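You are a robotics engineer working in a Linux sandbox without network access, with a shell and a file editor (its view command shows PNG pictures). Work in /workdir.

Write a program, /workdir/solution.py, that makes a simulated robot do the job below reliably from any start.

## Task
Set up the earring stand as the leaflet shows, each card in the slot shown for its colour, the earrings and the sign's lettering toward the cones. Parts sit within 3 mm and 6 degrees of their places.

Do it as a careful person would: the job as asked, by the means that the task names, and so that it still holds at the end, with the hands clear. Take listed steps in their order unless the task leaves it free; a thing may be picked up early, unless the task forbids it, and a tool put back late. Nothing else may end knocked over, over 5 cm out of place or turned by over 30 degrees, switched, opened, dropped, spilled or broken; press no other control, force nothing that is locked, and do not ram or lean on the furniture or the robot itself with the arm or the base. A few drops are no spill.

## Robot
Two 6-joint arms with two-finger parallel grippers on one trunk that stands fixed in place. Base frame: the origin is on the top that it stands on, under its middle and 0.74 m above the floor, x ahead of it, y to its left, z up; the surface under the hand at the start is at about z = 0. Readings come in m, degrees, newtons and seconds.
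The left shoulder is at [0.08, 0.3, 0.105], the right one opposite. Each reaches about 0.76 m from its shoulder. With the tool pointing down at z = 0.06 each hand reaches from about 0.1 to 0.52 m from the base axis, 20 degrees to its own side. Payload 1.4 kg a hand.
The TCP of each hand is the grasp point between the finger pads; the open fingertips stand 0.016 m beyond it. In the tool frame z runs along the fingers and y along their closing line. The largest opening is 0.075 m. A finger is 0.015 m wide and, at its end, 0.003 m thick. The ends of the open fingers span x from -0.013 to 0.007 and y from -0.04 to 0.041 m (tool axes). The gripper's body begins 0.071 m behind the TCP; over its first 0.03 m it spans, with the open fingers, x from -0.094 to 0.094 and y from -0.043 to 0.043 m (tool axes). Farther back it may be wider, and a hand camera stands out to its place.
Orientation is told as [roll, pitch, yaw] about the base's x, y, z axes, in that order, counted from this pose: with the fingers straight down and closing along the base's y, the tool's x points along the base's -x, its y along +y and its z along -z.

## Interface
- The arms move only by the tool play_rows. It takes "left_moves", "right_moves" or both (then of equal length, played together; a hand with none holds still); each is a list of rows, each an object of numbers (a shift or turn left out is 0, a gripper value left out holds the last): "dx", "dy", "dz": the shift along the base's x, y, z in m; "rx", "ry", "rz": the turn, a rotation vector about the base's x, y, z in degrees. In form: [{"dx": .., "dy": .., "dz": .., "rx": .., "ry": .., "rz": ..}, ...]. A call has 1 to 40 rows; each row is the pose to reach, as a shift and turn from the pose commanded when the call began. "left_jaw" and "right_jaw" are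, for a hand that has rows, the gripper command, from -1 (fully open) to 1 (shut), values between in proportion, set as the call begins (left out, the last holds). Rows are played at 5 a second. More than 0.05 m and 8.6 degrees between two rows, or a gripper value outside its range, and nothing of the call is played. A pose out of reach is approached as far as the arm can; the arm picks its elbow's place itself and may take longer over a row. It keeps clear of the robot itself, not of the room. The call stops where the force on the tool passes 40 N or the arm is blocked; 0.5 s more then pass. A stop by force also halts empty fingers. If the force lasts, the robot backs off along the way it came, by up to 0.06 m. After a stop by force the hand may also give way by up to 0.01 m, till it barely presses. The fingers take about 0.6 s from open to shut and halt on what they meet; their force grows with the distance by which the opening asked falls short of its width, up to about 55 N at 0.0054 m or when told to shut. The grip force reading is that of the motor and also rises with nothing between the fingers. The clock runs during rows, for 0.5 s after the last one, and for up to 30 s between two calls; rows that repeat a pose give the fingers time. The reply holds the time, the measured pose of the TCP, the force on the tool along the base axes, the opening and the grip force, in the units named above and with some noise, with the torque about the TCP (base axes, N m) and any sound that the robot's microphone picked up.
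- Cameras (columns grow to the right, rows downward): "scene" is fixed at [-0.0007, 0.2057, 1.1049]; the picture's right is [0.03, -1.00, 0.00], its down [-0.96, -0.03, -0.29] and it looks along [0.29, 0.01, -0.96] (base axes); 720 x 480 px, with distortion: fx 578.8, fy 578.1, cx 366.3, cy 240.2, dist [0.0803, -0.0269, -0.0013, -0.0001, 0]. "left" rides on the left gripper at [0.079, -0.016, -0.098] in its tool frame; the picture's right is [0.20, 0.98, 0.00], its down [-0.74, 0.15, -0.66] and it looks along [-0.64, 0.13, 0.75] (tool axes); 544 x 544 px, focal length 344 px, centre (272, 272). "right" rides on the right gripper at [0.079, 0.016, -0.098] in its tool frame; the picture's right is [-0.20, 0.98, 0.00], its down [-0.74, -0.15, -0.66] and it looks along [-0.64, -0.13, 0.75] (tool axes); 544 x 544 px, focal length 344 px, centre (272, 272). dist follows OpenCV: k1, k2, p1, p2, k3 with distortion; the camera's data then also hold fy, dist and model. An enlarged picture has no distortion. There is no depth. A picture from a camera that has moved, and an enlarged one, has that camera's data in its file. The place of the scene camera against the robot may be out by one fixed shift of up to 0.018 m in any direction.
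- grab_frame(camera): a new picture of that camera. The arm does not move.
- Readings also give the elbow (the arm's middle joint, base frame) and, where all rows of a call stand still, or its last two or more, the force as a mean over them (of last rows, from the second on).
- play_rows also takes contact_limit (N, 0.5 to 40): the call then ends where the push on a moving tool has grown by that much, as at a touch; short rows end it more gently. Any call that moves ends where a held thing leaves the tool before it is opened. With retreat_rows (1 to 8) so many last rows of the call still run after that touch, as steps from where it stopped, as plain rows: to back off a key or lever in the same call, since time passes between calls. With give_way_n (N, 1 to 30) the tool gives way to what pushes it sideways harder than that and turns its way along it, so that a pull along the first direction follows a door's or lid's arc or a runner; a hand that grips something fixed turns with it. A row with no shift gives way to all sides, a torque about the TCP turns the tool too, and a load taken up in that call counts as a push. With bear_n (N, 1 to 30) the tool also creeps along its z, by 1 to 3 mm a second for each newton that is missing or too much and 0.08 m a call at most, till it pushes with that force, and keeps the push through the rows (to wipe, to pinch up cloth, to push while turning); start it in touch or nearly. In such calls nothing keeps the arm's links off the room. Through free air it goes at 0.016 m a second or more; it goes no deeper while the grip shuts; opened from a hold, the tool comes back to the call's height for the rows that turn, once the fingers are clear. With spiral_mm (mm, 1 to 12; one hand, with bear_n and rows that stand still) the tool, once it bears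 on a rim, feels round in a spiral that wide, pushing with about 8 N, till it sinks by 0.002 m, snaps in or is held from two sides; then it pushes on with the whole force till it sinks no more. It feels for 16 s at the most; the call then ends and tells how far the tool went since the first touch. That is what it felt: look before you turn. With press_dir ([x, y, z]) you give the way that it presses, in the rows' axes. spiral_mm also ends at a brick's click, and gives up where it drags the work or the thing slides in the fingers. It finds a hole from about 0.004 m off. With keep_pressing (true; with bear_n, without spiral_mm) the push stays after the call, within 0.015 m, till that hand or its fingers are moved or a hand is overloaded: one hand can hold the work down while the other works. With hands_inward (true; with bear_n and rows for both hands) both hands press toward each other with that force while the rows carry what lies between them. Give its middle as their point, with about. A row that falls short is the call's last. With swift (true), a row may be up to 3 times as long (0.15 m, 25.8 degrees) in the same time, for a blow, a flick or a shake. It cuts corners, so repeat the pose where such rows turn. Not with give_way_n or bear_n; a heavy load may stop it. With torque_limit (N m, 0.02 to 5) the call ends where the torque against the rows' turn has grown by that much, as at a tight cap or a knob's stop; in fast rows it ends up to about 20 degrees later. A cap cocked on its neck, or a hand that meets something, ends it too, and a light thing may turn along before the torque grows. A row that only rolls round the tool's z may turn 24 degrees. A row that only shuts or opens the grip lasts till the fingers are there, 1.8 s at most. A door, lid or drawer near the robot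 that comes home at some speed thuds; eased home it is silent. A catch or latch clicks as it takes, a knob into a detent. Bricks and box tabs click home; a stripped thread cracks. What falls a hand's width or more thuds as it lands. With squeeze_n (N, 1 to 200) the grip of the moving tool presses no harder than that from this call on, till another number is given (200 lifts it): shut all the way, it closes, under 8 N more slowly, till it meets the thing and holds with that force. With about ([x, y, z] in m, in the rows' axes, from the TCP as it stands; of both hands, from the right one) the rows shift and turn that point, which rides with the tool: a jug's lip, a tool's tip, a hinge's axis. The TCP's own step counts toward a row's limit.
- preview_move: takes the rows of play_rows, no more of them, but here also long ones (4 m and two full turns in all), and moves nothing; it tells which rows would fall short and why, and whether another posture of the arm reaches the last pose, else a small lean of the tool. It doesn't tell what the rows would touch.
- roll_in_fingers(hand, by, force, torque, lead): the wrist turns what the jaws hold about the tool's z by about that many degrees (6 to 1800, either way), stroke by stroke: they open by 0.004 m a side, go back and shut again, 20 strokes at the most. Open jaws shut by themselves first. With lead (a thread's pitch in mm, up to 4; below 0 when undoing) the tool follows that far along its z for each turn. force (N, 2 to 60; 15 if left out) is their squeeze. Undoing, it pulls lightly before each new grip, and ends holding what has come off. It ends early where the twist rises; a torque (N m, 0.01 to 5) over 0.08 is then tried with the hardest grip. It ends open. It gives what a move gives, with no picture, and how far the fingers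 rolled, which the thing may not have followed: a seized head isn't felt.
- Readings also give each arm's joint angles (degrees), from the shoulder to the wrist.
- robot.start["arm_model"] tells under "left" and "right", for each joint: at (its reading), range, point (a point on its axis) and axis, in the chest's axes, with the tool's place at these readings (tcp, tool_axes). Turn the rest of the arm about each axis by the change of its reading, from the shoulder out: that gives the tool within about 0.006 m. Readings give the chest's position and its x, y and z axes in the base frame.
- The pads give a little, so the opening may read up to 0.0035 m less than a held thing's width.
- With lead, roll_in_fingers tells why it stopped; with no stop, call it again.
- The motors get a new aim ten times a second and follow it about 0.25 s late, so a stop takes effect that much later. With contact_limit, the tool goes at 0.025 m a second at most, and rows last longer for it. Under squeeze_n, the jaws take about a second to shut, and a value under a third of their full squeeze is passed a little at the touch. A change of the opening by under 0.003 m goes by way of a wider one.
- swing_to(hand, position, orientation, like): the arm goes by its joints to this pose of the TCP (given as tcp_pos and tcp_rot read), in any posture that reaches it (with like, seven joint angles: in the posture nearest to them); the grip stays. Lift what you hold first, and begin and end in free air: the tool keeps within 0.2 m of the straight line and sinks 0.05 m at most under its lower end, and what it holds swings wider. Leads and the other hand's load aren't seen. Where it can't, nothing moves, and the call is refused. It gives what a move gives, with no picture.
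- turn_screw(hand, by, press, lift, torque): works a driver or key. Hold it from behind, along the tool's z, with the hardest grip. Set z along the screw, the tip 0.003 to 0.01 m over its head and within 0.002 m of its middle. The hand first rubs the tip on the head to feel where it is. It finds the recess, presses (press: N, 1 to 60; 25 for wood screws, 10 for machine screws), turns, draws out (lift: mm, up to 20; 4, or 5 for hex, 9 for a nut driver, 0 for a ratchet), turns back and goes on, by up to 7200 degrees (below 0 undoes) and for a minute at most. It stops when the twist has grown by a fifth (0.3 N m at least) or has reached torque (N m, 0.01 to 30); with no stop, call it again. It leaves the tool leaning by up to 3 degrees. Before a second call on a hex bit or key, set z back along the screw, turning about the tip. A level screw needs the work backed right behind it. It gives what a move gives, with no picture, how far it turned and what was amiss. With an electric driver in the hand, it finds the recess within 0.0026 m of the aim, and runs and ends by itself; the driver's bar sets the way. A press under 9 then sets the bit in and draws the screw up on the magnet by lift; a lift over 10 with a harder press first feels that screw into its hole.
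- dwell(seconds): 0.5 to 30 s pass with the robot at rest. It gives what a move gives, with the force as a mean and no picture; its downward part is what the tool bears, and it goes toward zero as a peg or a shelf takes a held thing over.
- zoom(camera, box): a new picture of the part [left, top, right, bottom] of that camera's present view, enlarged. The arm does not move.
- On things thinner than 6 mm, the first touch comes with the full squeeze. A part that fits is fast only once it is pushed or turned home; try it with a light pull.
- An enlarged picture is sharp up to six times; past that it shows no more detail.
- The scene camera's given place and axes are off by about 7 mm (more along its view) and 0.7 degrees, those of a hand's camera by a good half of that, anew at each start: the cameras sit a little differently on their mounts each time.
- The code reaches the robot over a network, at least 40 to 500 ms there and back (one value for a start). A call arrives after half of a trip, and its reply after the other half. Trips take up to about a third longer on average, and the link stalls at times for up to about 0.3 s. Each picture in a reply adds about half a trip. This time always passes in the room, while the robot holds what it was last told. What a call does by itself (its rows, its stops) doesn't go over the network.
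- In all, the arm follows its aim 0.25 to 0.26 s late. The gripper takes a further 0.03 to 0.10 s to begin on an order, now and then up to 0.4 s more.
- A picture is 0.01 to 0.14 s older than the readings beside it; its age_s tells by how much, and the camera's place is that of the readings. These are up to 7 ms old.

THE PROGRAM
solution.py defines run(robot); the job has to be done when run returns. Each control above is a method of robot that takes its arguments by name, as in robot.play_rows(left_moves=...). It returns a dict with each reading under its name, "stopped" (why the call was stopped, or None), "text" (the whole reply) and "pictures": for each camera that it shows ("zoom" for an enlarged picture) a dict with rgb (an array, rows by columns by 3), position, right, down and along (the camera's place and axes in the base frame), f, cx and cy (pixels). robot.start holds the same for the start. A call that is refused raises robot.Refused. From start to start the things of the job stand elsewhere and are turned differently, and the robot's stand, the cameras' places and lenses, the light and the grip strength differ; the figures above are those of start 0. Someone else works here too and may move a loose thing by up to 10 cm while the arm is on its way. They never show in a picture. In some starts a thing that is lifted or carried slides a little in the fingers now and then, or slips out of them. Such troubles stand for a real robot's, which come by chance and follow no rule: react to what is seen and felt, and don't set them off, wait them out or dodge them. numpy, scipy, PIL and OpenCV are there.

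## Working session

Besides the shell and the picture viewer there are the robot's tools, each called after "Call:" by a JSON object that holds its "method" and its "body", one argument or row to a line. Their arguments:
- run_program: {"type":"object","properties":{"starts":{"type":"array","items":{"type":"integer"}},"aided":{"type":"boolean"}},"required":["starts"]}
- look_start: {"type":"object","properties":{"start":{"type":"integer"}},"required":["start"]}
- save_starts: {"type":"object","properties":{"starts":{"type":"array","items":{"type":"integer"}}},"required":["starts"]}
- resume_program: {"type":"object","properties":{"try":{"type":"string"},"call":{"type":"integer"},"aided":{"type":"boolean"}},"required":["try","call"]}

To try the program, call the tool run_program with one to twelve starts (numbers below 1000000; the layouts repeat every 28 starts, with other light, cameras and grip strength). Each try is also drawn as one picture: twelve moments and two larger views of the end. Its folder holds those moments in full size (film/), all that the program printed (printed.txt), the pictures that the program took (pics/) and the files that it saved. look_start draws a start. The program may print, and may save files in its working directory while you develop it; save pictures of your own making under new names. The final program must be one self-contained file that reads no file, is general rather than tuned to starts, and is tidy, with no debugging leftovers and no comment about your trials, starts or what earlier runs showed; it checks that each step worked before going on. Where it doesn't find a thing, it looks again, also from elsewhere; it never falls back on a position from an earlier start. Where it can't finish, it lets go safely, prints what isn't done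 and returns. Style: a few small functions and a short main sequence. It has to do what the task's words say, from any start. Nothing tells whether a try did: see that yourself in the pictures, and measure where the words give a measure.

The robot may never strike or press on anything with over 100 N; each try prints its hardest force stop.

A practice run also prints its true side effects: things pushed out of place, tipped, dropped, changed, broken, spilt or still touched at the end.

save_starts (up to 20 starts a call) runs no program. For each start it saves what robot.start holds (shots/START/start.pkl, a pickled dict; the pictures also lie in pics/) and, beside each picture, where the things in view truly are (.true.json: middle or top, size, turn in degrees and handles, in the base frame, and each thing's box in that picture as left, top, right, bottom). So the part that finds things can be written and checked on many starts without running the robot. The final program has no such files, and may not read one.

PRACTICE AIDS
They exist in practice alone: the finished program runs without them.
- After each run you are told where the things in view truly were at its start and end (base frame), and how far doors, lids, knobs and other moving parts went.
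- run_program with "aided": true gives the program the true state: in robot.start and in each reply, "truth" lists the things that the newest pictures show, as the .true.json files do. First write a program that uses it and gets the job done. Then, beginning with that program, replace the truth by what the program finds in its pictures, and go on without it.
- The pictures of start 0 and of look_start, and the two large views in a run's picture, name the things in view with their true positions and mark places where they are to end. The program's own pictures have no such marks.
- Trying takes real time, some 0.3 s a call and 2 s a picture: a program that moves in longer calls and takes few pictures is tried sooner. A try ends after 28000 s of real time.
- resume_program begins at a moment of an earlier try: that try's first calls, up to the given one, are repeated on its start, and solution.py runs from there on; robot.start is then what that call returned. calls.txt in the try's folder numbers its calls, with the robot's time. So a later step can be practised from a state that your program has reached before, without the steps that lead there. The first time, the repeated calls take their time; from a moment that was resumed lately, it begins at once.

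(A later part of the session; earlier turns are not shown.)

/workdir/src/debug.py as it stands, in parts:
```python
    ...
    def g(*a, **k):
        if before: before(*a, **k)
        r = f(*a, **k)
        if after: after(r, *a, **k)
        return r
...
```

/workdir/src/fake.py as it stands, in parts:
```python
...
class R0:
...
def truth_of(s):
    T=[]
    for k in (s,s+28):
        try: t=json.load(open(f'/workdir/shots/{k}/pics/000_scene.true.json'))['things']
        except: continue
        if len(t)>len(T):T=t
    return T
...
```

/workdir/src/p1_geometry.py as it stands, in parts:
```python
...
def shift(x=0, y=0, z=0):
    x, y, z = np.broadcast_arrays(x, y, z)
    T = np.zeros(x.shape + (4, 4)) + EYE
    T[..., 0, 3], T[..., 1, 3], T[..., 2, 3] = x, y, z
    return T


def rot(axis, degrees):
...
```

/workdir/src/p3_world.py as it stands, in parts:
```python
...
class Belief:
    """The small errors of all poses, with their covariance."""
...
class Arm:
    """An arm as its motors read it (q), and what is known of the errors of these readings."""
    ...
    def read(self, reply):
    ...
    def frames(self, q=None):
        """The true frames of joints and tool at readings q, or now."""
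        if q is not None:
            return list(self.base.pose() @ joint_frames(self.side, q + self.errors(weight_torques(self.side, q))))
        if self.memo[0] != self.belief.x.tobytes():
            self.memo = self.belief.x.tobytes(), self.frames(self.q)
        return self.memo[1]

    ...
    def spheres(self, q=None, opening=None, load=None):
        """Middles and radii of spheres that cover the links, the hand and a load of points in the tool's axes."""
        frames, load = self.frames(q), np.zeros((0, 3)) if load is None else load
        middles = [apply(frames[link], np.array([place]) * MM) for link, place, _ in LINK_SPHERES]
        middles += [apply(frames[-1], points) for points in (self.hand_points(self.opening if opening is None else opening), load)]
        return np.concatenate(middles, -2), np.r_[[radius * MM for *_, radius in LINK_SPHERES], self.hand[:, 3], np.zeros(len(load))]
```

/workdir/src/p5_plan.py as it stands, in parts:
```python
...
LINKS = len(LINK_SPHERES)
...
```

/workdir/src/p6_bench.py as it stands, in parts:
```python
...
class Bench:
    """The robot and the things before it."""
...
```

```bash
cd /workdir/src; cat p7_*.py; for f in truth.py overlay.py debug.py xcommon.py x5.py td.py; do echo "#### $f"; cat $f; done
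```

```text
# ---------------------------------------------------------------- moving and looking

def play(bench, arm, poses, **options):
    """Sends the tool through these poses, given as the motors would read them."""
    while poses:
        rows = change(arm.aim, np.array(poses[:40])) / [1, 1, 1, RAD, RAD, RAD]
        rows = rows[np.logical_and.accumulate(norm(rows[:, 3:], axis=1) < 150)]
        moves = [dict(zip(("dx", "dy", "dz", "rx", "ry", "rz"), map(float, row))) for row in rows]
        try:
            reply = bench.robot.play_rows(**{arm.name + "_moves": moves}, **options)
        except bench.robot.Refused as refusal:
            raise Trouble(f"a move was refused: {refusal}")
        for each in bench.arms:
            each.read(reply)
        arm.aim, poses = poses[len(rows) - 1], poses[len(rows):]
        short = "out of reach" in reply["text"]
        if short or reply["stopped"]:
            arm.aim = arm.reading
            arm.barred += [arm.q] * short
            raise Trouble(f"the {arm.name} arm was stopped: {reply['stopped'] or 'out of reach'}")


def drive(bench, arm, postures, touching=False):
    """Goes through postures, leading each joint by as much as its friction has been found to hold it back."""
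    lean, commands = np.zeros(6), []
    if joint_room(postures).min() < -1.5:
        raise Trouble("the goal is out of reach")
    for before, posture in zip([arm.q, *postures], postures):
        lean = np.clip(lean + (posture - before) / 0.12, -1, 1)
        commands.append(posture + arm.bias + arm.friction * lean)
    poses = list(joint_frames(arm.side, np.array(commands))[-1])
    play(bench, arm, line(arm.aim, poses[0], 0.04) + poses[1:])
    if not touching and arm.q[2] < 140:
        short = np.clip(postures[-1] - arm.q, -0.7, 0.7)
        arm.bias += 0.3 * short
        arm.friction = np.clip(arm.friction + 0.1 * short * lean, 0.05, 0.8)


def set_jaws(bench, arm, opening, **options):
    play(bench, arm, [arm.aim], **{arm.name + "_jaw": float(np.clip(1 - 2 * opening / FULL_OPENING, -1, 1))}, **options)


def follow(bench, arm, path, gaps):
    """Goes along a path of postures, slowly at its ends and where it is narrow."""
    lengths = norm(np.diff(path, axis=0) * JOINT_REACH, axis=1) + 1e-6
    run = np.cumsum(lengths)
    stride = np.clip(np.r_[0.008, gaps[1:-1], 0.008], 0.006, 0.04)[1:]
    stride = (stride + 0.35 * abs(run[:, None] - run)).min(1).clip(None, 0.01 + 0.5 * run)
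    tools = joint_frames(arm.side, path)[-1]
    steps = change(tools[:-1], tools[1:])
    effort = np.maximum.reduce([lengths / stride, norm(steps[:, :3], axis=1) / 0.04, norm(steps[:, 3:], axis=1) / (7 * RAD)])
    clock = np.r_[0, np.cumsum(effort)]
    ticks = np.linspace(0, clock[-1], int(clock[-1]) + 2)[1:]
    drive(bench, arm, np.transpose([np.interp(ticks, clock, joint) for joint in path.T]))


def line(A, B, stride):
    step = change(A, B)
    count = int(max(norm(step[:3]) / stride, norm(step[3:]) / min(5 * stride, 8 * RAD))) + 1
    return [changed(A, step * (i + 1) / count) for i in range(count)]


def travel(bench, arm, goal, short=0.0):
    """Goes to a posture by a free way, or stops that much short of it."""
    if joint_room(goal) < 0:
        raise Trouble("the goal is out of reach")
    path, gaps = find_path(bench, arm, goal)
    k = norm((path - goal) * JOINT_REACH, axis=1) >= short
    count = np.flatnonzero(k)[-1] + 1 if k.any() else 0
    if count > 1:
        follow(bench, arm, path[:count], gaps[:count])


def glide(bench, arm, T, touching=False):
    """Moves the tool slowly and straight to pose T."""
    drive(bench, arm, arm.solve(np.array(line(arm.pose(), T, 0.006))), touching)


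def off_by(A, B, points):
    return apply(A, points) - apply(B, points)


def settle(bench, arm, T, points, within, tries=4):
    """Corrects until these points of the tool are within so much of where pose T has them."""
    for _ in range(tries):
        error = norm(off_by(arm.pose(), T, points) * [1, 1, 0.4], axis=1).max()
        if error < within:
            break
        glide(bench, arm, T)
    return norm(off_by(arm.pose(), T, points), axis=1).max()


def hand_view(bench, arm):
    picture = bench.robot.grab_frame(camera=arm.name)["pictures"][arm.name]
    return View(picture, arm.camera, bench.things + arm.fingers, bench.arms)


def scene_view(bench, point=None, radius=0.2):
    """An enlarged picture of the scene camera around a point, or of its whole view."""
    whole = View(bench.overview, bench.camera, [], [])
    middle, half = whole.size / 2, whole.size / 2
    if point is not None:
        point = apply(inv(bench.camera.pose()), np.array([point]))[0]
        half = half * np.clip(radius * whole.f / point[2] / half[1], 1 / 6, 1)
        middle = np.clip(whole.project(point), half, whole.size - half)
    picture = bench.robot.zoom(camera="scene", box=[int(v) for v in (*(middle - half), *(middle + half))])["pictures"]["zoom"]
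    return View(picture, bench.camera, bench.things + [f for arm in bench.arms for f in arm.fingers], bench.arms)


def observe(bench, view, *wanted):
    """Corrects the belief by a picture. Tells for each thing that should show how well it matched."""
    things = [thing for thing in bench.placed() if len(thing.shape.edges) and thing not in (bench.table, bench.leaflet)]
    match = align(view, [thing for thing in things if thing.seen])
    for thing in things:
        if not thing.seen or thing in wanted and match.get(thing, 1) < GOOD_MATCH:
            match.update(align(view, [thing]))
    for thing, quality in match.items():
        thing.seen |= quality > GOOD_MATCH
    return match


def vantage(bench, arm, points, distance, berth=0.03, unlike=()):
    """A free posture from which the hand's camera has a good view of these points."""
    q = random_postures(40000)
    cameras = arm.base.pose() @ joint_frames(arm.side, q)[-1] @ arm.camera.pivot
    target = np.mean(points, 0)
    local = np.einsum("nji,nj->ni", cameras[:, :3, :3], target - cameras[:, :3, 3])
    slopes = local[:, :2] / np.maximum(local[:, 2:], 1e-3)
    costs = 4 * norm(slopes - [0, -0.3], axis=1) + 5 * abs(np.log(np.maximum(local[:, 2], 1e-3) / distance))
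    costs += 2 * norm((q - arm.q) * JOINT_REACH, axis=1) + 2 * (1 + cameras[:, 2, 2])
    for posture in unlike:
        costs += np.clip(3 - norm(q - posture, axis=1) / 30, 0, None)
    k = np.argsort(costs)[:150]
    k = k[gauge(bench, arm, load_points(arm))(q[k]) >= berth][:25]
    if not len(k):
        raise Trouble("no place to look from was found")
    for i in k:
        costs[i] += 5 * hidden(bench, cameras[i, :3, 3], points).mean()
    return q[k[costs[k].argmin()]]


def hidden(bench, eye, points):
    """Which of the points have something well before them, seen from the eye."""
    depth = np.full(len(points), np.inf)
    for thing in bench.placed():
        back = inv(thing.pose())
        depth = np.minimum(depth, thing.shape.cast((back @ np.r_[eye, 1])[:3], (points - eye) @ back[:3, :3].T)[0])
    return (1 - depth) * norm(points - eye, axis=1) > 0.03


def park(bench, arm):
    """Folds the arm up, as far from the stand as there is room."""
    q = np.array([[arm.side * heading, -70, 150, 20, 0, 0] for heading in range(-30, 91, 15)], float)
    far = norm(arm.frames(q)[-1][:, :2, 3] - bench.plinth.pose()[:2, 3], axis=1)
    best = q[np.argmax(np.minimum(far, 0.5) - abs(q[:, 0]) / 2000 + 20 * gauge(bench, arm, skip=bench.arms)(q))]
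    if norm(best - arm.q) > 20:
        travel(bench, arm, best)


# ---------------------------------------------------------------- handling a part

Seat = namedtuple("Seat", "pose supports")
FINGERTIPS = np.array([[0, 0, 0.016], [-0.02, 0, -0.01]])


def best_opening(bench, arm, q, width):
    """The opening around a part that leaves the fingers most room."""
    openings = np.minimum(width + np.array([0.005, 0.008, 0.012, 0.018, 0.026]), FULL_OPENING)
    gaps = gauge(bench, arm, skip=bench.arms + [arm.load])(np.tile(q, (len(openings), 1)), openings)
    return openings[np.argmax(np.minimum(gaps, (openings - width) / 2) + 0.05 * openings)]


def take(bench, part, arm, grip):
    """Closes the hand on the part, wherever that is."""
    def goal():
        return part.pose() @ grip.pose

    set_jaws(bench, arm, best_opening(bench, arm, arm.solve(goal()), grip.width))
    travel(bench, arm, arm.solve(goal()), short=0.06)
    if observe(bench, hand_view(bench, arm), part).get(part, 1) < GOOD_MATCH:
        raise Trouble(f"the {part.name} isn't where it was")
    travel(bench, arm, arm.solve(goal()))
    if settle(bench, arm, goal(), FINGERTIPS, 0.0012, 3) > 0.005:
        raise Trouble(f"the hand didn't get to the {part.name}")
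    off = change(EYE, inv(arm.pose()) @ goal()) * [1, 0, 1, 0, 1, 0]
    set_jaws(bench, arm, 0, squeeze_n=40)
    if not grip.width - 0.005 < arm.opening < grip.width + 0.003:
        raise Trouble(f"the hand missed the {part.name}")
    part.put(arm, twist(off), (1, 0.4, 1, 0.7, 1.5, 0.7), inv(grip.pose))
    arm.load, arm.width = part, grip.width


def let_go(bench, arm):
    opening = best_opening(bench, arm, arm.q, arm.width)
    arm.load = None
    set_jaws(bench, arm, opening)


def step_back(bench, arm):
    """Takes the hand a little way from what it is near."""
    clearance = gauge(bench, arm)
    path = exits(clearance, arm, arm.q)[0][1]
    if len(path) > 1:
        follow(bench, arm, path, clearance(path))


def pick_up(bench, part, step):
    take(bench, part, step.arm, step.grip)
    glide(bench, step.arm, shift(z=part.lift) @ step.arm.pose())


def hand_over(bench, part, step):
    giver = part.parent
    travel(bench, giver, step.meeting)
    take(bench, part, step.arm, step.grip)
    let_go(bench, giver)
    step_back(bench, giver)
    park(bench, giver)


def seat_pose(bench, part, seat):
    """Where the part belongs, given how its supports truly stand."""
    pose = bench.plinth.pose() @ seat.pose
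    if not seat.supports:
        return pose
    mates = apply(pose, part.kind.mates)
    moves = np.array([apply(thing.pose() @ inv(thing.frame()), mate[None])[0] - mate for thing, mate in zip(seat.supports, mates)])
    across = mates[1] - mates[0]
    return changed(pose, np.r_[moves.mean(0), np.cross(across, moves[1] - moves[0]) / (across @ across)])


def tipping(mates, degrees):
    """Raises the second of two mating points about the first."""
    axis = np.cross(mates[-1] - mates[0], [0, 0, 1])
    return changed(shift(*mates[0]), np.r_[0, 0, 0, axis / (norm(axis) + 1e-9) * degrees * RAD]) @ shift(*-mates[0])


def insert(bench, part, seat, turn):
    """Rubs the held part into its seat in small circles; a long tab goes in corner first."""
    arm, kind = part.parent, part.kind
    mates = apply(inv(arm.pose()) @ part.pose(), kind.mates)

    def tool(height, aside=(0, 0), tip=0, inward=0):
        lean = shift(*inward * (corners[-1] - corners[0])) @ tipping(corners, tip)
        return shift(z=height) @ seat_pose(bench, part, seat) @ shift(*aside) @ lean @ turn @ inv(part.pose()) @ arm.pose()

    def heights():
        return off_by(part.pose(), seat_pose(bench, part, seat) @ turn, kind.mates)[:, 2]

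    def rub(rim, radius, tip):
        t = np.linspace(0, 1, 24 if radius > 2 else 10 if radius > 1 else 5)
        angles = np.arange(len(t)) + rng.random() * 7
        circle = np.c_[np.cos(angles), np.sin(angles) * (1 - 0.13 * tip)] * np.interp(t, [0, 0.15, 0.55, 0.8, 1], [0, 1, 1, 0.3, 0])[:, None]
        poses = [tool(max(rim - np.interp(u, [0, 0.15, 0.6, 1], [-1, 2, 6, 8]) * MM, -0.004), radius * MM * aside,
                      tip * np.interp(u, [0.7, 0.9], [1, 0]), tip / 100 * np.interp(u, [0.5, 0.7, 0.9, 1], [1, -1, -1, 0]))
                 for u, aside in zip(t, circle)]
        drive(bench, arm, arm.solve(np.array(poses)), touching=True)
        return heights().mean() < rim - 0.0045

    corners = kind.mates[np.argsort(norm(mates, axis=1))]
    if joint_room(arm.solve(tool(kind.rise, tip=kind.tip))) < 3:
        corners = corners[::-1]
    travel(bench, arm, arm.solve(tool(kind.rise)), short=0.025)
    observe(bench, hand_view(bench, arm), part)
    travel(bench, arm, arm.solve(tool(kind.rise, tip=kind.tip, inward=kind.tip / 100)))
    rim = kind.depth
    for attempt in range(9):
        if attempt % 3 == 0:
            observe(bench, hand_view(bench, arm), part)
            observe(bench, scene_view(bench, part.pose()[:3, 3]), part)
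        settle(bench, arm, tool(rim + 0.004, tip=kind.tip, inward=kind.tip / 100), mates, 0.001, 2)
        sinking = rub(rim, kind.rub[attempt % len(kind.rub)], kind.tip)
        while sinking and heights().max() > 0.001:
            sinking = rub(heights().mean(), 1, 0)
        if heights().max() < 0.0025:
            return
        rim = kind.depth if kind.tip else min(kind.depth, heights().max() + 0.002)
        glide(bench, arm, shift(z=rim + 0.004 - heights().mean()) @ arm.pose(), touching=True)
    raise Trouble(f"the {part.name} didn't go in")


def set_down(bench, part, seat, turn):
    arm = part.parent
    insert(bench, part, seat, turn)
    part.put(bench.plinth, seat.pose, part.kind.play)
    let_go(bench, arm)
    step_back(bench, arm)
    observe(bench, hand_view(bench, arm), part)

#### truth.py
def from_truth(b, T, k=1):
    fl = lambda c, a, z=0: shift(c[0], c[1], z) @ rot('z', a)
    by = lambda n: [x for x in T if x['name'] == n]
    F = np.array((1, 1, .1, .05, .05, .7))
    p = by('slate plinth')[0]; b.plinth.put(None, fl(p['centre'], p['yaw']), F)
    g = by('earring sign')[0]; b.part_board.put(None, fl(g['centre'], g['yaw']) @ shift(0, -0.039), F)
    g = by('green display card')[0]; CB = fl(g['centre'], g['yaw']) @ shift(0.084, -0.069); b.card_board.put(None, CB, F)
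    b.leaflet.put(None, fl(CB[:2, 3] + [0.174, 0.289], -91), (10, 10, .1, .1, .1, 3))
    b.add('walls', Shape((None, [box((400, 500), (-2000, 2000), (0, 900)), box((-900, 500), (885, 1000), (0, 900)), box((-900, 500), (-900, -330), (0, 80))]))).put(None, shift(*CB[:3, 3]), np.zeros(6))
    for t, x in zip(b.sides, (-.075, .069)): t.put(b.part_board, shift(x, .109, .027) @ rot('z', 90), (.5, 2.5, .4, .3, 1.5, .5)); t.lift = .021
    b.sign.put(b.part_board, shift(0, .039, .009), (1.5, .7, .3, 2, .2, .5)); b.sign.lift = .018
    for i, c in enumerate('orange pink yellow white green black red blue'.split()):
        b.cards[c].put(b.card_board, shift(CARD_X[i % 4] * MM, -.005 + .08 * (i // 4), .012), (1, 1, .3, 4, .3, 1)); b.cards[c].lift = .018
    for t, x in zip(b.rails, by('slotted rail')):
        X = shift(*x['centre']) @ rot('z', x['yaw']) @ shift(z=-.013)
        t.put(None, X, (1, 1, 1, 1 + x['tilt'], .3 + x['tilt'] / 3, .7))
    for t, x in zip(b.cones, by('ring cone')):
        if x['tilt'] < 30: t.put(None, fl(x['centre'], 0, x['centre'][2] - .027), (1, 1, .5, .1, .1, 0))
        else: t.put(None, shift(*x['centre']) @ rot('z', x['yaw']) @ rot('y', 90) @ shift(z=-.027), (2, 2, 2, 10, 10, 0))
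    for t in (b.plinth, b.part_board, b.card_board): t.seen = True
def seats_of(b, k):
    sd = sorted([t for t in b.sides if t.parent is b.plinth], key=lambda t: t.pivot[0, 3]); rl = sorted([t for t in b.rails if t.parent is b.plinth], key=lambda t: -t.pivot[2, 3])
    if k == 'side': S = [Seat(shift(x * MM, .0225, .022), ()) for x in SIDE_X]
    elif k == 'cone': S = [Seat(shift(x * MM, -.066, .022), ()) for x in PEG_X]
    elif k in ('lower', 'upper', 'sign'): S = [Seat(dict(lower=shift(0, -.0155, .047), upper=shift(0, .0325, .097), sign=shift(0, .0705, .1795))[k], sd)]
    else:
        i = 'yellow blue orange black red white green pink'.split().index(k)
        S = [Seat(shift(CARD_X[i % 4] * MM, .0325 - .048 * (i // 4), .111 - .05 * (i // 4)), [rl[i // 4]] * 2)]
    return [s for s in S if not any(t.parent is b.plinth and np.allclose(t.pivot, s.pose) for t in b.things)]
def jobs_of(b): return [(b.sides,'side'),(b.sides,'side'),(b.rails,'lower'),(b.rails,'upper')]+[([b.cards[c]],c) for c in 'yellow blue orange black red white green pink'.split()]+[([b.sign],'sign'),(b.cones,'cone'),(b.cones,'cone')]
#### overlay.py
def overlay(view, things, s=1.5):
    im = cv2.resize((255 * (view.image[..., ::-1] / 255.) ** 0.7).astype(np.uint8), None, fx=s, fy=s, interpolation=cv2.INTER_CUBIC)
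    scene = view.scene(); things = [t for t in things if t in scene]
    e = outline(view, scene, things, 5)
    if len(e.points):
        r, w = measure(view, e, contrast(view, scene, e, 1.5), 2)
        for u, a, b in zip(e.pixels, r, w):
            cv2.circle(im, tuple(int(x) for x in ((u + 0.5) * s - 0.5) * 16), 16, (0, 255, 0) if b > 0.2 and abs(a) < 1 else (0, 0, 255), -1, cv2.LINE_AA, 4)
    return im
#### debug.py

# ================= DEBUG
import pickle, time, traceback
np.set_printoptions(precision=1, suppress=True, linewidth=200)
DBG = dict(n=0, goal=None, views=[], t0=time.time(), calls=0)
LOG = open('log.txt', 'w')
def log(*a): print('[%d|%.0f|%.0f]' % (DBG['calls'], time.time() - DBG['t0'], time.process_time()), *a, flush=True, file=LOG)
def _wrap(name, before=None, after=None):
    f = globals()[name]
    def g(*a, **k):
        if before: before(*a, **k)
        r = f(*a, **k)
        if after: after(r, *a, **k)
        return r
    globals()[name] = g
def _rel(b):
    if not DBG['goal']: return ''
    part, seat, turn = DBG['goal']
    S = seat_pose(b, part, seat); X = inv(S) @ part.pose() @ inv(turn)
    return 'rel %s' % (change(EYE, X) / UNITS)
def _obs(m, b, view, *wanted):
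    DBG['n'] += 1; DBG['calls'] += 1
    cv2.imwrite('ov%03d.jpg' % DBG['n'], overlay(view, [t for t in b.placed() if t is not b.table]), [1, 88])
    DBG['views'].append(dict(n=DBG['n'], png=cv2.imencode('.jpg', view.image.astype(np.uint8), [1, 96])[1], f=view.f, c=view.centre, T=view.camera.pose(), cam=view.camera.name,
        things=[(t.name, t.pose(), t.parent.name if t.parent else None) for t in view.things if t.pivot is not None], spheres=[a.spheres() for a in b.arms]))
    log('  ov%d' % DBG['n'], view.camera.name, ' '.join('%s%s%.0f' % ('*' * (t in wanted), t.name[:4], x * 100) for t, x in m.items()), _rel(b))
_wrap('observe', after=_obs)
_drive = drive
def drive(b, arm, postures, touching=False):
    try: _drive(b, arm, postures, touching)
    finally:
        r = DBG['reply']; T = joint_frames(arm.side, postures[-1])[-1]
        log('    ', arm.name[0], len(postures), traceback.extract_stack()[-2].name, 'err', change(T, arm.reading)[:3] / MM, 'F', r[arm.name + '_wrist_force'], 'op %.1f' % (arm.opening * 1e3), _rel(b), r['stopped'] or '', *[l for l in r['text'].split('\n') if not any(l.startswith(k) for k in ('time', 'left_', 'right_', 'chest', 'left joints', 'right joints'))])
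def _sj(r, b, arm, o, **k): log('     jaws', arm.name[0], '%.1f -> %.1f' % (o * 1e3, arm.opening * 1e3), DBG['reply'][arm.name + '_gripper_force'])
_wrap('set_jaws', after=_sj)
_read = Arm.read
def _rd(self, reply): DBG['reply'] = reply; DBG['calls'] += self.side > 0 and self.q is not None; _read(self, reply)
Arm.read = _rd
def _ins(b, part, seat, turn): DBG['goal'] = part, seat, turn; log('INSERT', part.name)
_wrap('insert', before=_ins)
def _tk(b, part, arm, grip): DBG['goal'] = None; log('fric', arm.friction * 10, 'bias', arm.bias * 10); log('TAKE', part.name, arm.name, 'at', grip.pose[:3, 3] * 1e3, 'z', grip.pose[:3, 2], 'x', grip.pose[:3, 0])
_wrap('take', before=_tk)
#### xcommon.py

def opening_moves(b, robot):
    for arm in b.arms:
        back = Thing(b.belief, 'b', Shape((GREY, [box((-2000, 2000), (-2000, 2000), (300, 310))]))).put(arm, EYE, np.zeros(6))
        align(View(robot.start['pictures'][arm.name], arm.camera, arm.fingers + [back], []), arm.fingers)
    for arm in b.arms:
        for q in (arm.q + [0, -25, 20, -2, 0, 0], [0, -25, 95, 65, 0, 0]):
            p = straight(arm.q, np.array(q, float)); follow(b, arm, p, np.full(len(p), 0.03))
    for arm in b.arms: park(b, arm)
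    observe(b, scene_view(b))
    for arm, board in zip(b.arms, (b.part_board, b.card_board)):
        seen = []
        for t in (board, b.plinth, b.plinth, board):
            seen.append(vantage(b, arm, apply(t.pose(), box((-.08, .08), (-.08, .08), [.02])), 0.28, 0.039, seen))
            travel(b, arm, seen[-1]); observe(b, hand_view(b, arm))
        park(b, arm)
#### x5.py

def run(robot):
    b = Bench(robot); from_truth(b, robot.start['truth'])
    if int(round(b.plinth.pivot[0, 3] * 1000)) not in (294, 305, 247, 282): return inspect(robot)
    try:
        opening_moves(b, robot)
        for parts, k in jobs_of(b)[:NJOBS]:
            parts = [p for p in parts if p.parent is not b.plinth and p.pivot is not None]
            (route, choice, cost), part = min([(plan_route(b, p, seats_of(b, k)), p) for p in parts], key=lambda r: r[0][2])
            log('ROUTE', k, [s.arm.name for s in route], cost)
            park(b, b.other(route[0].arm))
            pick_up(b, part, route[0])
            observe(b, hand_view(b, route[0].arm), part)
            for step in route[1:]: hand_over(b, part, step)
            set_down(b, part, *choice)
            observe(b, scene_view(b, b.plinth.pose()[:3, 3] + [0, 0, 0.06], 0.17), part)
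    except Exception as e: log(traceback.format_exc()); print(repr(e))
    pickle.dump(DBG['views'], open('views.pkl', 'wb'))
NJOBS = 15
#### td.py
# detection test on the start pictures: td.py first last
exec(open('/workdir/src/fake.py').read());exec(open('/workdir/src/overlay.py').read())
def undist(p):
    K=np.array([[p['f'],0,p['cx']-.5],[0,p.get('fy',p['f']),p['cy']-.5],[0,0,1]]);K2=K.copy();K2[1,1]=K[0,0]
    q=dict(p);q['rgb']=cv2.undistort(p['rgb'],K,np.array(p.get('dist',[0]*5),float),None,K2);return q
KINDS=part_kinds();part_kinds=lambda:KINDS
def find(b,v,t,rests,spread,headings=(-180,180)):
    t.rests,t.headings=[Guess(r,spread) for r in rests],headings;return spot(v,t)
ims=[]
for s in sys.argv[1:]:
    t0=time.time();R=R0(int(s.split('t')[-1]));b=Bench(R);out=[]
    if '_' in s:
        NOMAIN=1;exec(open('vb.py').read());d=[d for _,d in views([s]) if d['n']==1][0];w=rebuild(d)
        v=View(dict(rgb=w.image,f=w.f,cx=w.centre[0]+.5,cy=w.centre[1]+.5),b.camera,b.things,w.arms)
    else: v=View(undist(R.start['pictures']['scene']),b.camera,b.things,b.arms)
    for t,k in ((b.card_board,dict(headings=(-130,-50))),(b.part_board,dict(headings=(-130,-50))),(b.plinth,{}),(b.leaflet,dict(headings=(-130,-50)))):
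        out.append(find(b,v,t,[EYE],(8,8,.05,.02,.02,3),**k))
    if b.part_board.pivot is not None:
        for t, x in zip(b.sides, (-.075, .069)): t.put(b.part_board, shift(x, .109, .027) @ rot('z', 90), (.5, 2.5, .4, .3, 1.5, .5))
        b.sign.put(b.part_board, shift(0, .039, .009), (1.5, .7, .3, 2, .2, .5))
    if b.card_board.pivot is not None:
        for i, c in enumerate('orange pink yellow white green black red blue'.split()): b.cards[c].put(b.card_board, shift(CARD_X[i % 4] * MM, -.005 + .08 * (i // 4), .012), (1, 1, .3, 4, .3, 1))
    for t in b.cards.values():
        if t.found(): align(v,[t])
    for t in b.rails: out.append(find(b,v,t,[EYE],(5,5,3,1.5,1.5,2),headings=(-90,90)))
    for t in b.cones: out.append(find(b,v,t,[EYE,shift(z=.017)@rot('x',104)],(4,4,2,3,3,8)))
    print(s,'%.0fs'%(time.time()-t0),(np.array(out)*100).astype(int),flush=True);ims.append(overlay(v,[t for t in b.placed() if t is not b.table and len(t.shape.edges)],.85))
mont(ims,3,'/workdir/v/a.png',1,sys.argv[1:])
```

```bash
cd /workdir/src; for f in fake.py sim.py t4.py vw.py vb.py vo.py why.py; do echo "#### $f"; cat $f; done; ls /workdir /workdir/shots/0 /workdir/shots/0/pics; ls /workdir/*/ | head -80; df -h /workdir | tail -1
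```

```text
#### fake.py
import glob,pickle,time,sys,json
for f in sorted(glob.glob('/workdir/src/p[1-9]_*.py')): exec(compile(open(f).read(),f,'exec'))
sys.path.insert(0,'/workdir/dev');from mont import mont
np.set_printoptions(precision=2,suppress=True,linewidth=170)
exec(open('/workdir/src/truth.py').read())
class R0:
    def __init__(s,n): s.start=pickle.load(open(f'/workdir/shots/{n}/start.pkl','rb'))
def truth_of(s):
    T=[]
    for k in (s,s+28):
        try: t=json.load(open(f'/workdir/shots/{k}/pics/000_scene.true.json'))['things']
        except: continue
        if len(t)>len(T):T=t
    return T
def setq(arm,q,op=None):
    arm.q=np.array(q,float);arm.torques=weight_torques(arm.side,arm.q);arm.memo=(None,None);arm.reading=joint_frames(arm.side,arm.q)[-1]
    if op is not None: arm.opening=op
#### sim.py
exec(open('/workdir/src/fake.py').read())
class Fake:
    class Refused(Exception): pass
    def __init__(s,n):
        s.start=dict(R0(n).start);s.start['truth']=truth_of(n);s.r={k:v for k,v in s.start.items() if k!='pictures'};s.r['stopped']=None;s.r['text']='';s.rows=0;s.calls=0
        s.T={}
        for h in ('left','right'):
            a,b,c=s.r[h+'_tcp_rot'];s.T[h]=shift(*s.r[h+'_tcp_pos'])@rot('z',c)@rot('y',b)@rot('x',a)@DOWN
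    def play_rows(s,**k):
        s.calls+=1
        for h in s.T:
            if h+'_moves' in k:
                R=np.array([[r[c] for c in ('dx','dy','dz','rx','ry','rz')] for r in k[h+'_moves']]);s.rows+=len(R)
                P=np.array([s.T[h]]+[changed(s.T[h],r*[1,1,1,RAD,RAD,RAD]) for r in R]);d=change(P[:-1],P[1:])
                assert len(R)<=40 and norm(d[:,:3],axis=1).max()<.05 and norm(d[:,3:],axis=1).max()<8.6*RAD,(len(R),d)
                s.T[h]=P[-1];s.r[h+'_tcp_pos']=P[-1][:3,3];s.r[h+'_tcp_rot']=Rotation.from_matrix((P[-1]@DOWN)[:3,:3]).as_euler('xyz',True)
                if h+'_jaw' in k: s.r[h+'_opening']=(1-k[h+'_jaw'])/2*.075 if k[h+'_jaw']<1 else s.width
        return s.r
    def grab_frame(s,camera): return dict(pictures={camera:s.start['pictures'][camera]})
    def zoom(s,camera,box): return dict(pictures={'zoom':s.start['pictures'][camera]})
#### t4.py
exec(open('/workdir/src/sim.py').read())
exec(open('xcommon.py').read());exec(open('x5.py').read())
DBG=dict(views=[]);import traceback
def log(*a): print('%.0f'%(time.time()-t0),R.rows,R.calls,*a)
def align(*a): return {}
_t=take
def take(b,p,a,g): R.width=g.width;_t(b,p,a,g)
_f=find_path
def find_path(b,arm,goal):
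    t=time.time()
    try: return _f(b,arm,goal)
    except Trouble: pickle.dump((b.belief,b.things,b.arms,arm,goal),open('/tmp/fail%d.pkl'%s,'wb'));raise
    finally:
        if time.time()-t>3:
            load = arm.load and apply(inv(arm.pose()) @ arm.load.pose(), arm.load.kind.filling)
            print('  slow %.0f'%(time.time()-t),arm.name,arm.load and arm.load.name,gauge(b,arm,load)(np.array([arm.q,goal]))*1e3,arm.q,goal,traceback.extract_stack()[-3].name)
NJOBS=15
for s in map(int,sys.argv[1:]):
    t0=time.time();R=Fake(s);run(R)
#### vw.py
# usage: vw.py run cols scale n1 n2 ...  (raw views; prefix o for overlay)
import sys,pickle,cv2,numpy as np
sys.path.insert(0,'/workdir/dev');from mont import mont
run=sys.argv[1];V=None;ims=[]
for a in sys.argv[4:]:
    if ':' in a: run,a=a.split(':');V=None
    if a[0]=='o': im=cv2.imread(f'/workdir/runs/{run}/ov{int(a[1:]):03d}.jpg');im=cv2.resize(im,None,fx=1/1.5*float(sys.argv[3]),fy=1/1.5*float(sys.argv[3]),interpolation=cv2.INTER_AREA)
    else:
        V=V or {d['n']:d for d in pickle.load(open(f'/workdir/runs/{run}/views.pkl','rb'))}
        im=cv2.imdecode(V[int(a)]['png'],1)[...,::-1];im=(255*(im/255.)**.75).astype(np.uint8);im=cv2.resize(im,None,fx=float(sys.argv[3]),fy=float(sys.argv[3]),interpolation=cv2.INTER_AREA)
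    ims.append(np.ascontiguousarray(im))
mont(ims,int(sys.argv[2]),'/workdir/v/a.png',1,sys.argv[4:])
#### vb.py
# vision benchmark on saved views: vb.py run...   (repeatability, match when there, match when displaced)
exec(open('/workdir/src/fake.py').read());exec(open('/workdir/src/overlay.py').read())
SH={'table':TABLE,'plinth':PLINTH,'part board':PART_BOARD,'card board':CARD_BOARD,'side':SIDE,'rail':RAIL,'cone':CONE,'sign':SIGN,'leaflet':LEAFLET,**{k+' card':v for k,v in CARDS.items()}}
FG=[finger_shape(1),finger_shape(-1)]
class FA:
    def __init__(s,sp): s.sp=sp
    def spheres(s): return s.sp
def rebuild(d):
    B=Belief();cam=Thing(B,d['cam']).put(None,d['T'],np.zeros(6));things=[];nf=0
    for n,T,p in d['things']:
        if n=='finger': sh=FG[nf%2];nf+=1
        elif n in SH: sh=SH[n]
        else: continue
        t=Thing(B,n,sh).put(None,T,np.zeros(6));t.held=p;things.append(t)
    arms=[FA(s) for s in d['spheres']]
    class Cam:
        belief=B;parent={'left':arms[0],'right':arms[1]}.get(d['cam']);pose=staticmethod(cam.pose);motion=staticmethod(cam.motion)
    return View(dict(rgb=cv2.imdecode(d['png'],1),f=d['f'],cx=d['c'][0]+.5,cy=d['c'][1]+.5),Cam,things,arms)
def views(runs):
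    for r in runs:
        for d in pickle.load(open(f'/workdir/runs/{r}/views.pkl','rb')): yield r,d
if 'NOMAIN' not in globals():
    R={};g=np.random.default_rng(1);sp=np.array([1.5,1.5,1.5,.8,.8,.8])
    for r,d in views(sys.argv[1:]):
        v=rebuild(d)
        for t in v.things:
            if t.name in('table','finger','leaflet'): continue
            T=t.pose();c=shift(*t.shape.middle);P=outline(v,v.scene(),[t]).points
            if len(P)<25: continue
            P=apply(inv(T)@d['T'],P);N=outline(v,v.scene(),[t]).normals;res=[];px=[]
            for k in range(3):
                e=g.normal(size=6)*sp*UNITS*.7
                if k==2: a=g.random()*7;e[:3]=T[:3,:3].T@[np.cos(a),np.sin(a),0]*g.uniform(.015,.06);e[3:]=T[:3,:3].T@[0,0,g.normal()*.15]
                t.put(None,T@c@twist(e),sp,inv(c));res.append(align(v,[t]).get(t,np.nan));px.append(v.project(apply(inv(d['T'])@t.pose(),P)))
            t.put(None,T,np.zeros(6))
            rep=np.sqrt((((px[0]-px[1])*N).sum(1)**2).mean())
            R.setdefault(('card' if t.name.endswith(' card') else t.name,'scene' if d['cam']=='scene' else 'hand'),[]).append((*res,rep,r[-7:],d['n'],t.name))
    for k,x in sorted(R.items()):
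        a=np.array([y[:4] for y in x],float);pc=lambda v,p:np.nanpercentile(v,p).round(2)
        print(k,len(x),'there',pc(a[:,:2],[2,10,50]),'gone',pc(a[:,2],[50,90,98]),'rep',pc(a[:,3],[50,90]),[(y[4],y[5],round(float(min(y[:2])),2)) for y in sorted(x,key=lambda y:np.nan_to_num(min(y[:2]),nan=1))[:2]])
#### vo.py
# vo.py cols scale run:n ...  refit saved views and show overlays
NOMAIN=1;exec(open('/workdir/src/vb.py').read())
ims=[]
for a in sys.argv[3:]:
    r,n=a.split(':');d=[d for _,d in views([r]) if d['n']==int(n)][0];v=rebuild(d);T=[t for t in v.things if t.name not in('table','finger','leaflet')];m={}
    for t in T:
        c=shift(*t.shape.middle);t.put(None,t.pose()@c,np.array([1.5,1.5,1.5,.8,.8,.8]),inv(c));m.update(align(v,[t]))
    print(a,' '.join('%s%.0f'%(t.name[:4],x*100) for t,x in m.items()));ims.append(overlay(v,T,float(sys.argv[2])))
mont(ims,int(sys.argv[1]),'/workdir/v/a.png',1,sys.argv[3:])
#### why.py
exec(open('/workdir/src/fake.py').read())
b=Bench.__new__(Bench);b.belief,b.things,b.arms,arm,goal=pickle.load(open('/tmp/fail%s.pkl'%sys.argv[1],'rb'))
def why(q):
    allt=b.placed()+[b.other(arm)];own=gauge(b,arm,load_points(arm),allt)(q[None])[0]
    r={t.name:gauge(b,arm,load_points(arm),[u for u in allt if u is not t])(q[None])[0] for t in allt}
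    return 'own %.0f '%(own*1e3)+' '.join('%s %.0f'%(n,g*1e3) for n,g in r.items() if g<min(own,.03))
print(arm.name,'other',b.other(arm).q,'op',arm.opening)
cl=gauge(b,arm,load_points(arm))
for q in (arm.q,goal):
    print(q,why(q));E=exits(cl,arm,q);print([(round(e[0],2),len(e[1]),round(e[2]*1e3)) for e in E[:8]]);print(E[0][1][-1],why(E[0][1][-1]))
for q in straight(arm.q,goal)[::8]: print(why(q))
/workdir:
dev
pics
runs
shots
solution.py
src
start0
v

/workdir/shots/0:
pics
start.pkl

/workdir/shots/0/pics:
000_left.json
000_left.png
000_left.true.json
000_right.json
000_right.png
000_right.true.json
000_scene.json
000_scene.png
000_scene.true.json
/workdir/dev/:
ba.py
ba1.pkl
ba1.py
e1.py
e2.py
e3.py
e4.py
err1.py
f1.py
f2.py
feas.py
g1.py
g2.pkl
g2.py
kin.py
mont.py
plan0.py
rect.py
s9.py
shapes.py
vis.py

/workdir/pics/:

/workdir/runs/:
003_start0
004_start0
005_start32
006_start37
007_start9
008_start0
008_start11
008_start16
008_start2
008_start23
008_start26
009_start9
010_start0
010_start2
010_start21
010_start9
011_start0
011_start2
011_start21
011_start9
012_start2
013_start0
013_start1
013_start2
013_start21
013_start9
014_start0
014_start1
014_start2
014_start21
014_start9

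/workdir/shots/:
0
1
10
11
12
13
14
15
16
17
18
19
2
20
21
22
23
24
25
26
27
/dev/vda        252G  2.3G   79G   3% /
```

View /workdir/v/a.png

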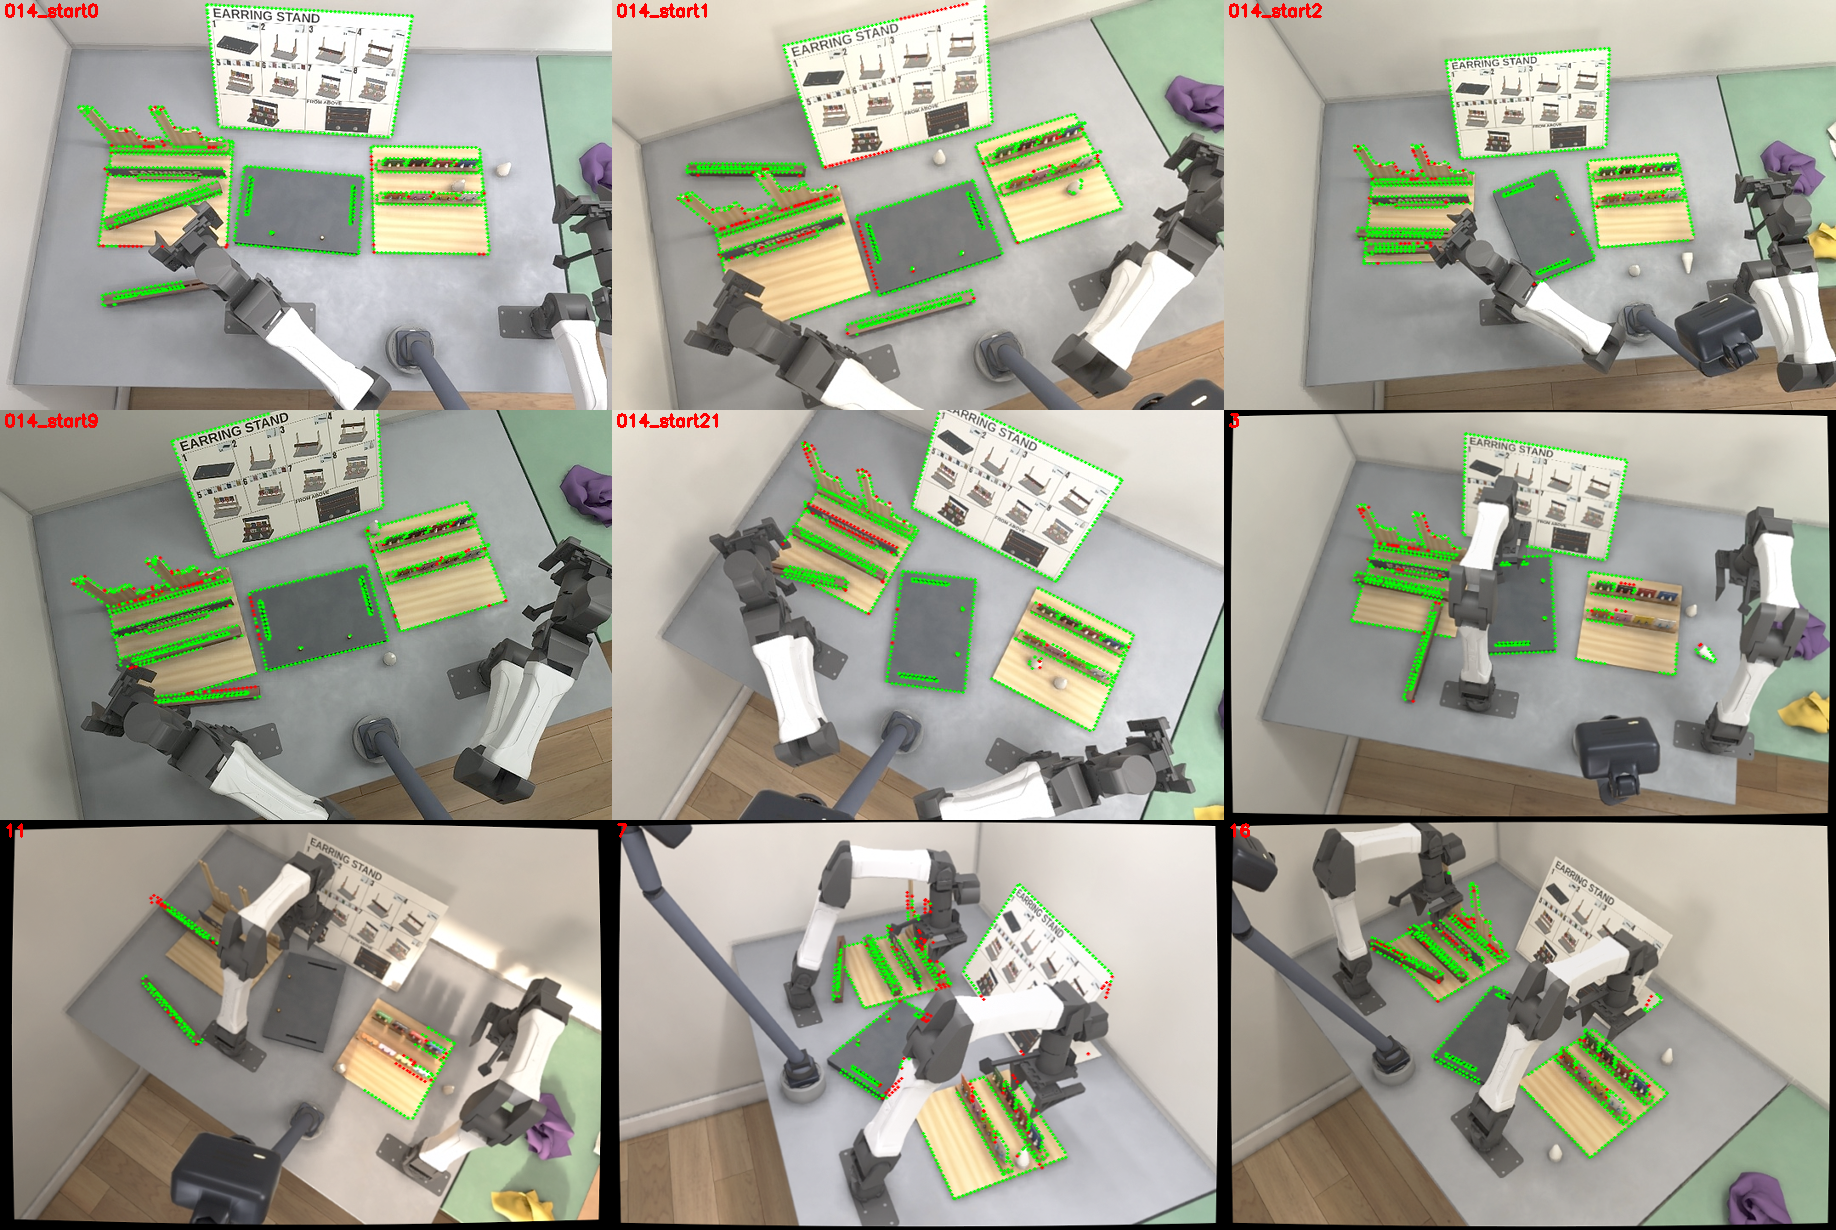

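```bash
cd /workdir/src; export OMP_NUM_THREADS=1; cat > /tmp/st.py <<'E'
exec(open('/workdir/src/fake.py').read())
R=[]
for s in range(28):
    T=truth_of(s);by=lambda n:[x for x in T if x['name']==n]
    fl = lambda c, a, z=0: shift(c[0], c[1], z) @ rot('z', a)
    try:
        p=by('slate plinth')[0];g=by('earring sign')[0];PB=fl(g['centre'], g['yaw']) @ shift(0, -0.039);c=by('green display card')[0];CB=fl(c['centre'], c['yaw']) @ shift(0.084, -0.069)
    except Exception as e: print(s,'missing',[x['name'] for x in T]);continue
    f=lambda v:'(%d,%d)'%(v[0]*1e3,v[1]*1e3)
    print(s,'pl',f(p['centre']),round(p['yaw']),'PB',f(PB[:2,3]),round(g['yaw']),'CB',f(CB[:2,3]),round(c['yaw']),'rails',*[f(x['centre'])+'%d'%x['yaw'] for x in by('slotted rail')],'cones',*[f(x['centre'])+'L'*(x['tilt']>30) for x in by('ring cone')],'cam',np.round(R0(s).start['pictures']['scene']['position'],1))
print(set(x['name'] for x in T))
for q in ([0,-25,95,65,0,0],[0,-70,150,20,0,0],[0,-45,110,70,0,0],[0,-20,75,75,0,0]):
    b=Bench.__new__(Bench);B=Belief();a=Arm(B,'left',R0(0).start);q=np.array(q,float);m,r=a.spheres(q);C=a.frames(q)[-1]@a.camera.pivot
    print(q,'cam',C[:3,3],C[:3,2],'xmax',(m[:,0]+r).max(),'zmin hand',(m[LINKS:,2]-r[LINKS:]).min())
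E
python /tmp/st.py
```

```text
0 pl (305,239) -94 PB (346,551) -90 CB (338,-60) -90 rails (116,530)-80 (308,551)110 cones (363,-127) (409,-238) cam [-0.   0.2  1.1]
1 pl (287,54) -90 PB (338,355) -90 CB (338,-260) -90 rails (575,404)71 (137,143)-93 cones (285,-298) (458,-34) cam [-0.   0.2  1.1]
2 pl (282,216) 18 PB (338,548) -94 CB (338,-60) -90 rails (284,581)84 (242,556)-94 cones (144,-158)L (134,-15) cam [-0.2  0.3  1.4]
3 pl (338,247) 12 PB (341,545) -90 CB (338,-60) -90 rails (327,574)-93 (159,469)-3 cones (277,-271)L (393,-218) cam [-0.2  0.1  1.4]
4 pl (332,171) -166 PB (301,483) -83 CB (338,-160) -90 rails (495,529)-82 (198,532)-117 cones (223,-166) (276,3) cam [-0.   0.   1.1]
5 pl (266,140) 6 PB (331,458) -94 CB (338,-160) -90 rails (412,573)-91 (182,512)-95 cones (467,121) (458,-335) cam [-0.5 -0.7  0.9]
6 pl (239,47) -175 PB (338,355) -90 CB (338,-260) -90 rails (309,355)-90 (241,355)-90 cones (456,-339) (577,-220) cam [-0.1  0.1  1. ]
7 pl (234,39) -150 PB (338,355) -90 CB (338,-260) -90 rails (309,355)-90 (192,387)-108 cones (370,-371) (471,42) cam [-0.1 -0.9  1. ]
8 pl (340,235) 180 PB (339,577) -88 CB (338,-60) -90 rails (122,527)95 (281,554)-60 cones (167,-56) (368,-130) cam [-0.3  0.1  1.4]
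9 pl (294,43) -92 PB (338,355) -90 CB (338,-260) -90 rails (309,355)-90 (192,347)79 cones (155,-84) (461,-146) cam [0.1 0.1 1.1]
10 pl (344,3) -5 PB (333,363) -91 CB (338,-260) -90 rails (557,410)97 (256,292)65 cones (257,-288) (524,-265) cam [0.  0.  1.1]
11 pl (290,198) -162 PB (299,501) -93 CB (289,-110) -90 rails (294,615)-95 (46,517)-104 cones (287,-284) (173,0) cam [-0.  -0.   1.1]
12 pl (302,131) -93 PB (330,440) -89 CB (338,-160) -90 rails (301,440)-89 (183,488)-63 cones (140,124) (484,-63) cam [-0.1  0.   1.4]
13 pl (304,240) -90 PB (344,558) -89 CB (338,-60) -90 rails (607,607)82 (154,462)-160 cones (137,170) (438,101) cam [-0.1  0.5  1.5]
14 pl (319,54) -90 PB (338,355) -90 CB (338,-260) -90 rails (238,400)-84 (148,296)86 cones (160,-152) (516,-186)L cam [-0.1  0.1  1.1]
15 pl (306,82) 10 PB (348,393) -96 CB (338,-210) -90 rails (315,506)-98 (252,402)-96 cones (547,-156)L (114,-139) cam [0.1 0.4 1. ]
16 pl (251,-79) 20 PB (332,262) -89 CB (338,-360) -90 rails (303,262)-89 (216,298)-73 cones (154,-435) (543,-421) cam [-0.2 -0.8  1.1]
17 pl (284,203) 173 PB (338,555) -90 CB (338,-60) -90 rails (309,555)-90 (142,546)-161 cones (598,-172) (144,-53) cam [-0.1  0.3  1.4]
18 pl (328,137) -97 PB (330,476) -95 CB (338,-160) -90 rails (301,479)-95 (237,541)83 cones (90,-169) (272,-160) cam [-0.  -0.1  1.1]
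19 pl (304,240) -90 PB (338,555) -90 CB (338,-60) -90 rails (309,555)-90 (151,471)32 cones (462,-139) (168,123) cam [0.  0.3 1.1]
20 pl (339,293) -179 PB (338,555) -90 CB (338,-60) -90 rails (284,540)-88 (134,487)96 cones (127,-117) (429,164) cam [-0.   0.2  1.1]
21 pl (247,50) 21 PB (338,355) -90 CB (338,-260) -90 rails (309,355)-90 (211,426)-75 cones (290,-205) (273,-276) cam [ 0.  -0.   1.1]
22 pl (236,-57) 84 PB (337,263) -93 CB (338,-360) -90 rails (318,371)-108 (186,303)75 cones (408,-48) (142,-451) cam [-0.   0.2  1.1]
23 pl (337,138) 146 PB (340,464) -89 CB (338,-160) -90 rails (326,481)-98 (229,495)-99 cones (460,-328) cam [-0.5 -1.5  1.4]
24 pl (291,247) -91 PB (348,567) -91 CB (349,-62) -93 rails (63,493)114 (251,571)-91 cones (225,-11) (276,-26) cam [-0.1  0.1  1.4]
25 pl (348,78) 172 PB (338,355) -90 CB (338,-260) -90 rails (560,427)-89 (315,430)75 cones (421,-90) (215,-143) cam [0.  0.2 1.1]
26 pl (262,116) -18 PB (339,459) -90 CB (338,-160) -90 rails (538,547)86 (280,402)-79 cones (273,-161) (284,-235) cam [-0.   0.   1.1]
27 pl (298,230) -92 PB (309,579) -74 CB (338,-60) -90 rails (281,572)-74 (124,543)43 cones (248,-161) (134,-146) cam [0.  0.3 1.1]
{'yellow display card', 'black display card', 'stepped side', 'green display card', 'white display card', 'orange display card', 'slate plinth', 'slotted rail', 'earring sign', 'red display card', 'blue display card', 'pink display card', 'ring cone'}
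[  0. -25.  95.  65.   0.   0.] cam [0.19 0.28 0.29] [ 0.99  0.13 -0.1 ] xmax 0.35002330389318415 zmin hand 0.26241173991013905
[  0. -70. 150.  20.   0.   0.] cam [0.18 0.28 0.15] [0.87 0.13 0.48] xmax 0.3072604552113612 zmin hand 0.11697672277425836
[  0. -45. 110.  70.   0.   0.] cam [0.1  0.28 0.26] [ 0.99  0.13 -0.1 ] xmax 0.2609061207517075 zmin hand 0.2288261792653134
[  0. -20.  75.  75.   0.   0.] cam [0.19 0.28 0.36] [ 0.99  0.13 -0.01] xmax 0.337672567388763 zmin hand 0.3321664451159019
```

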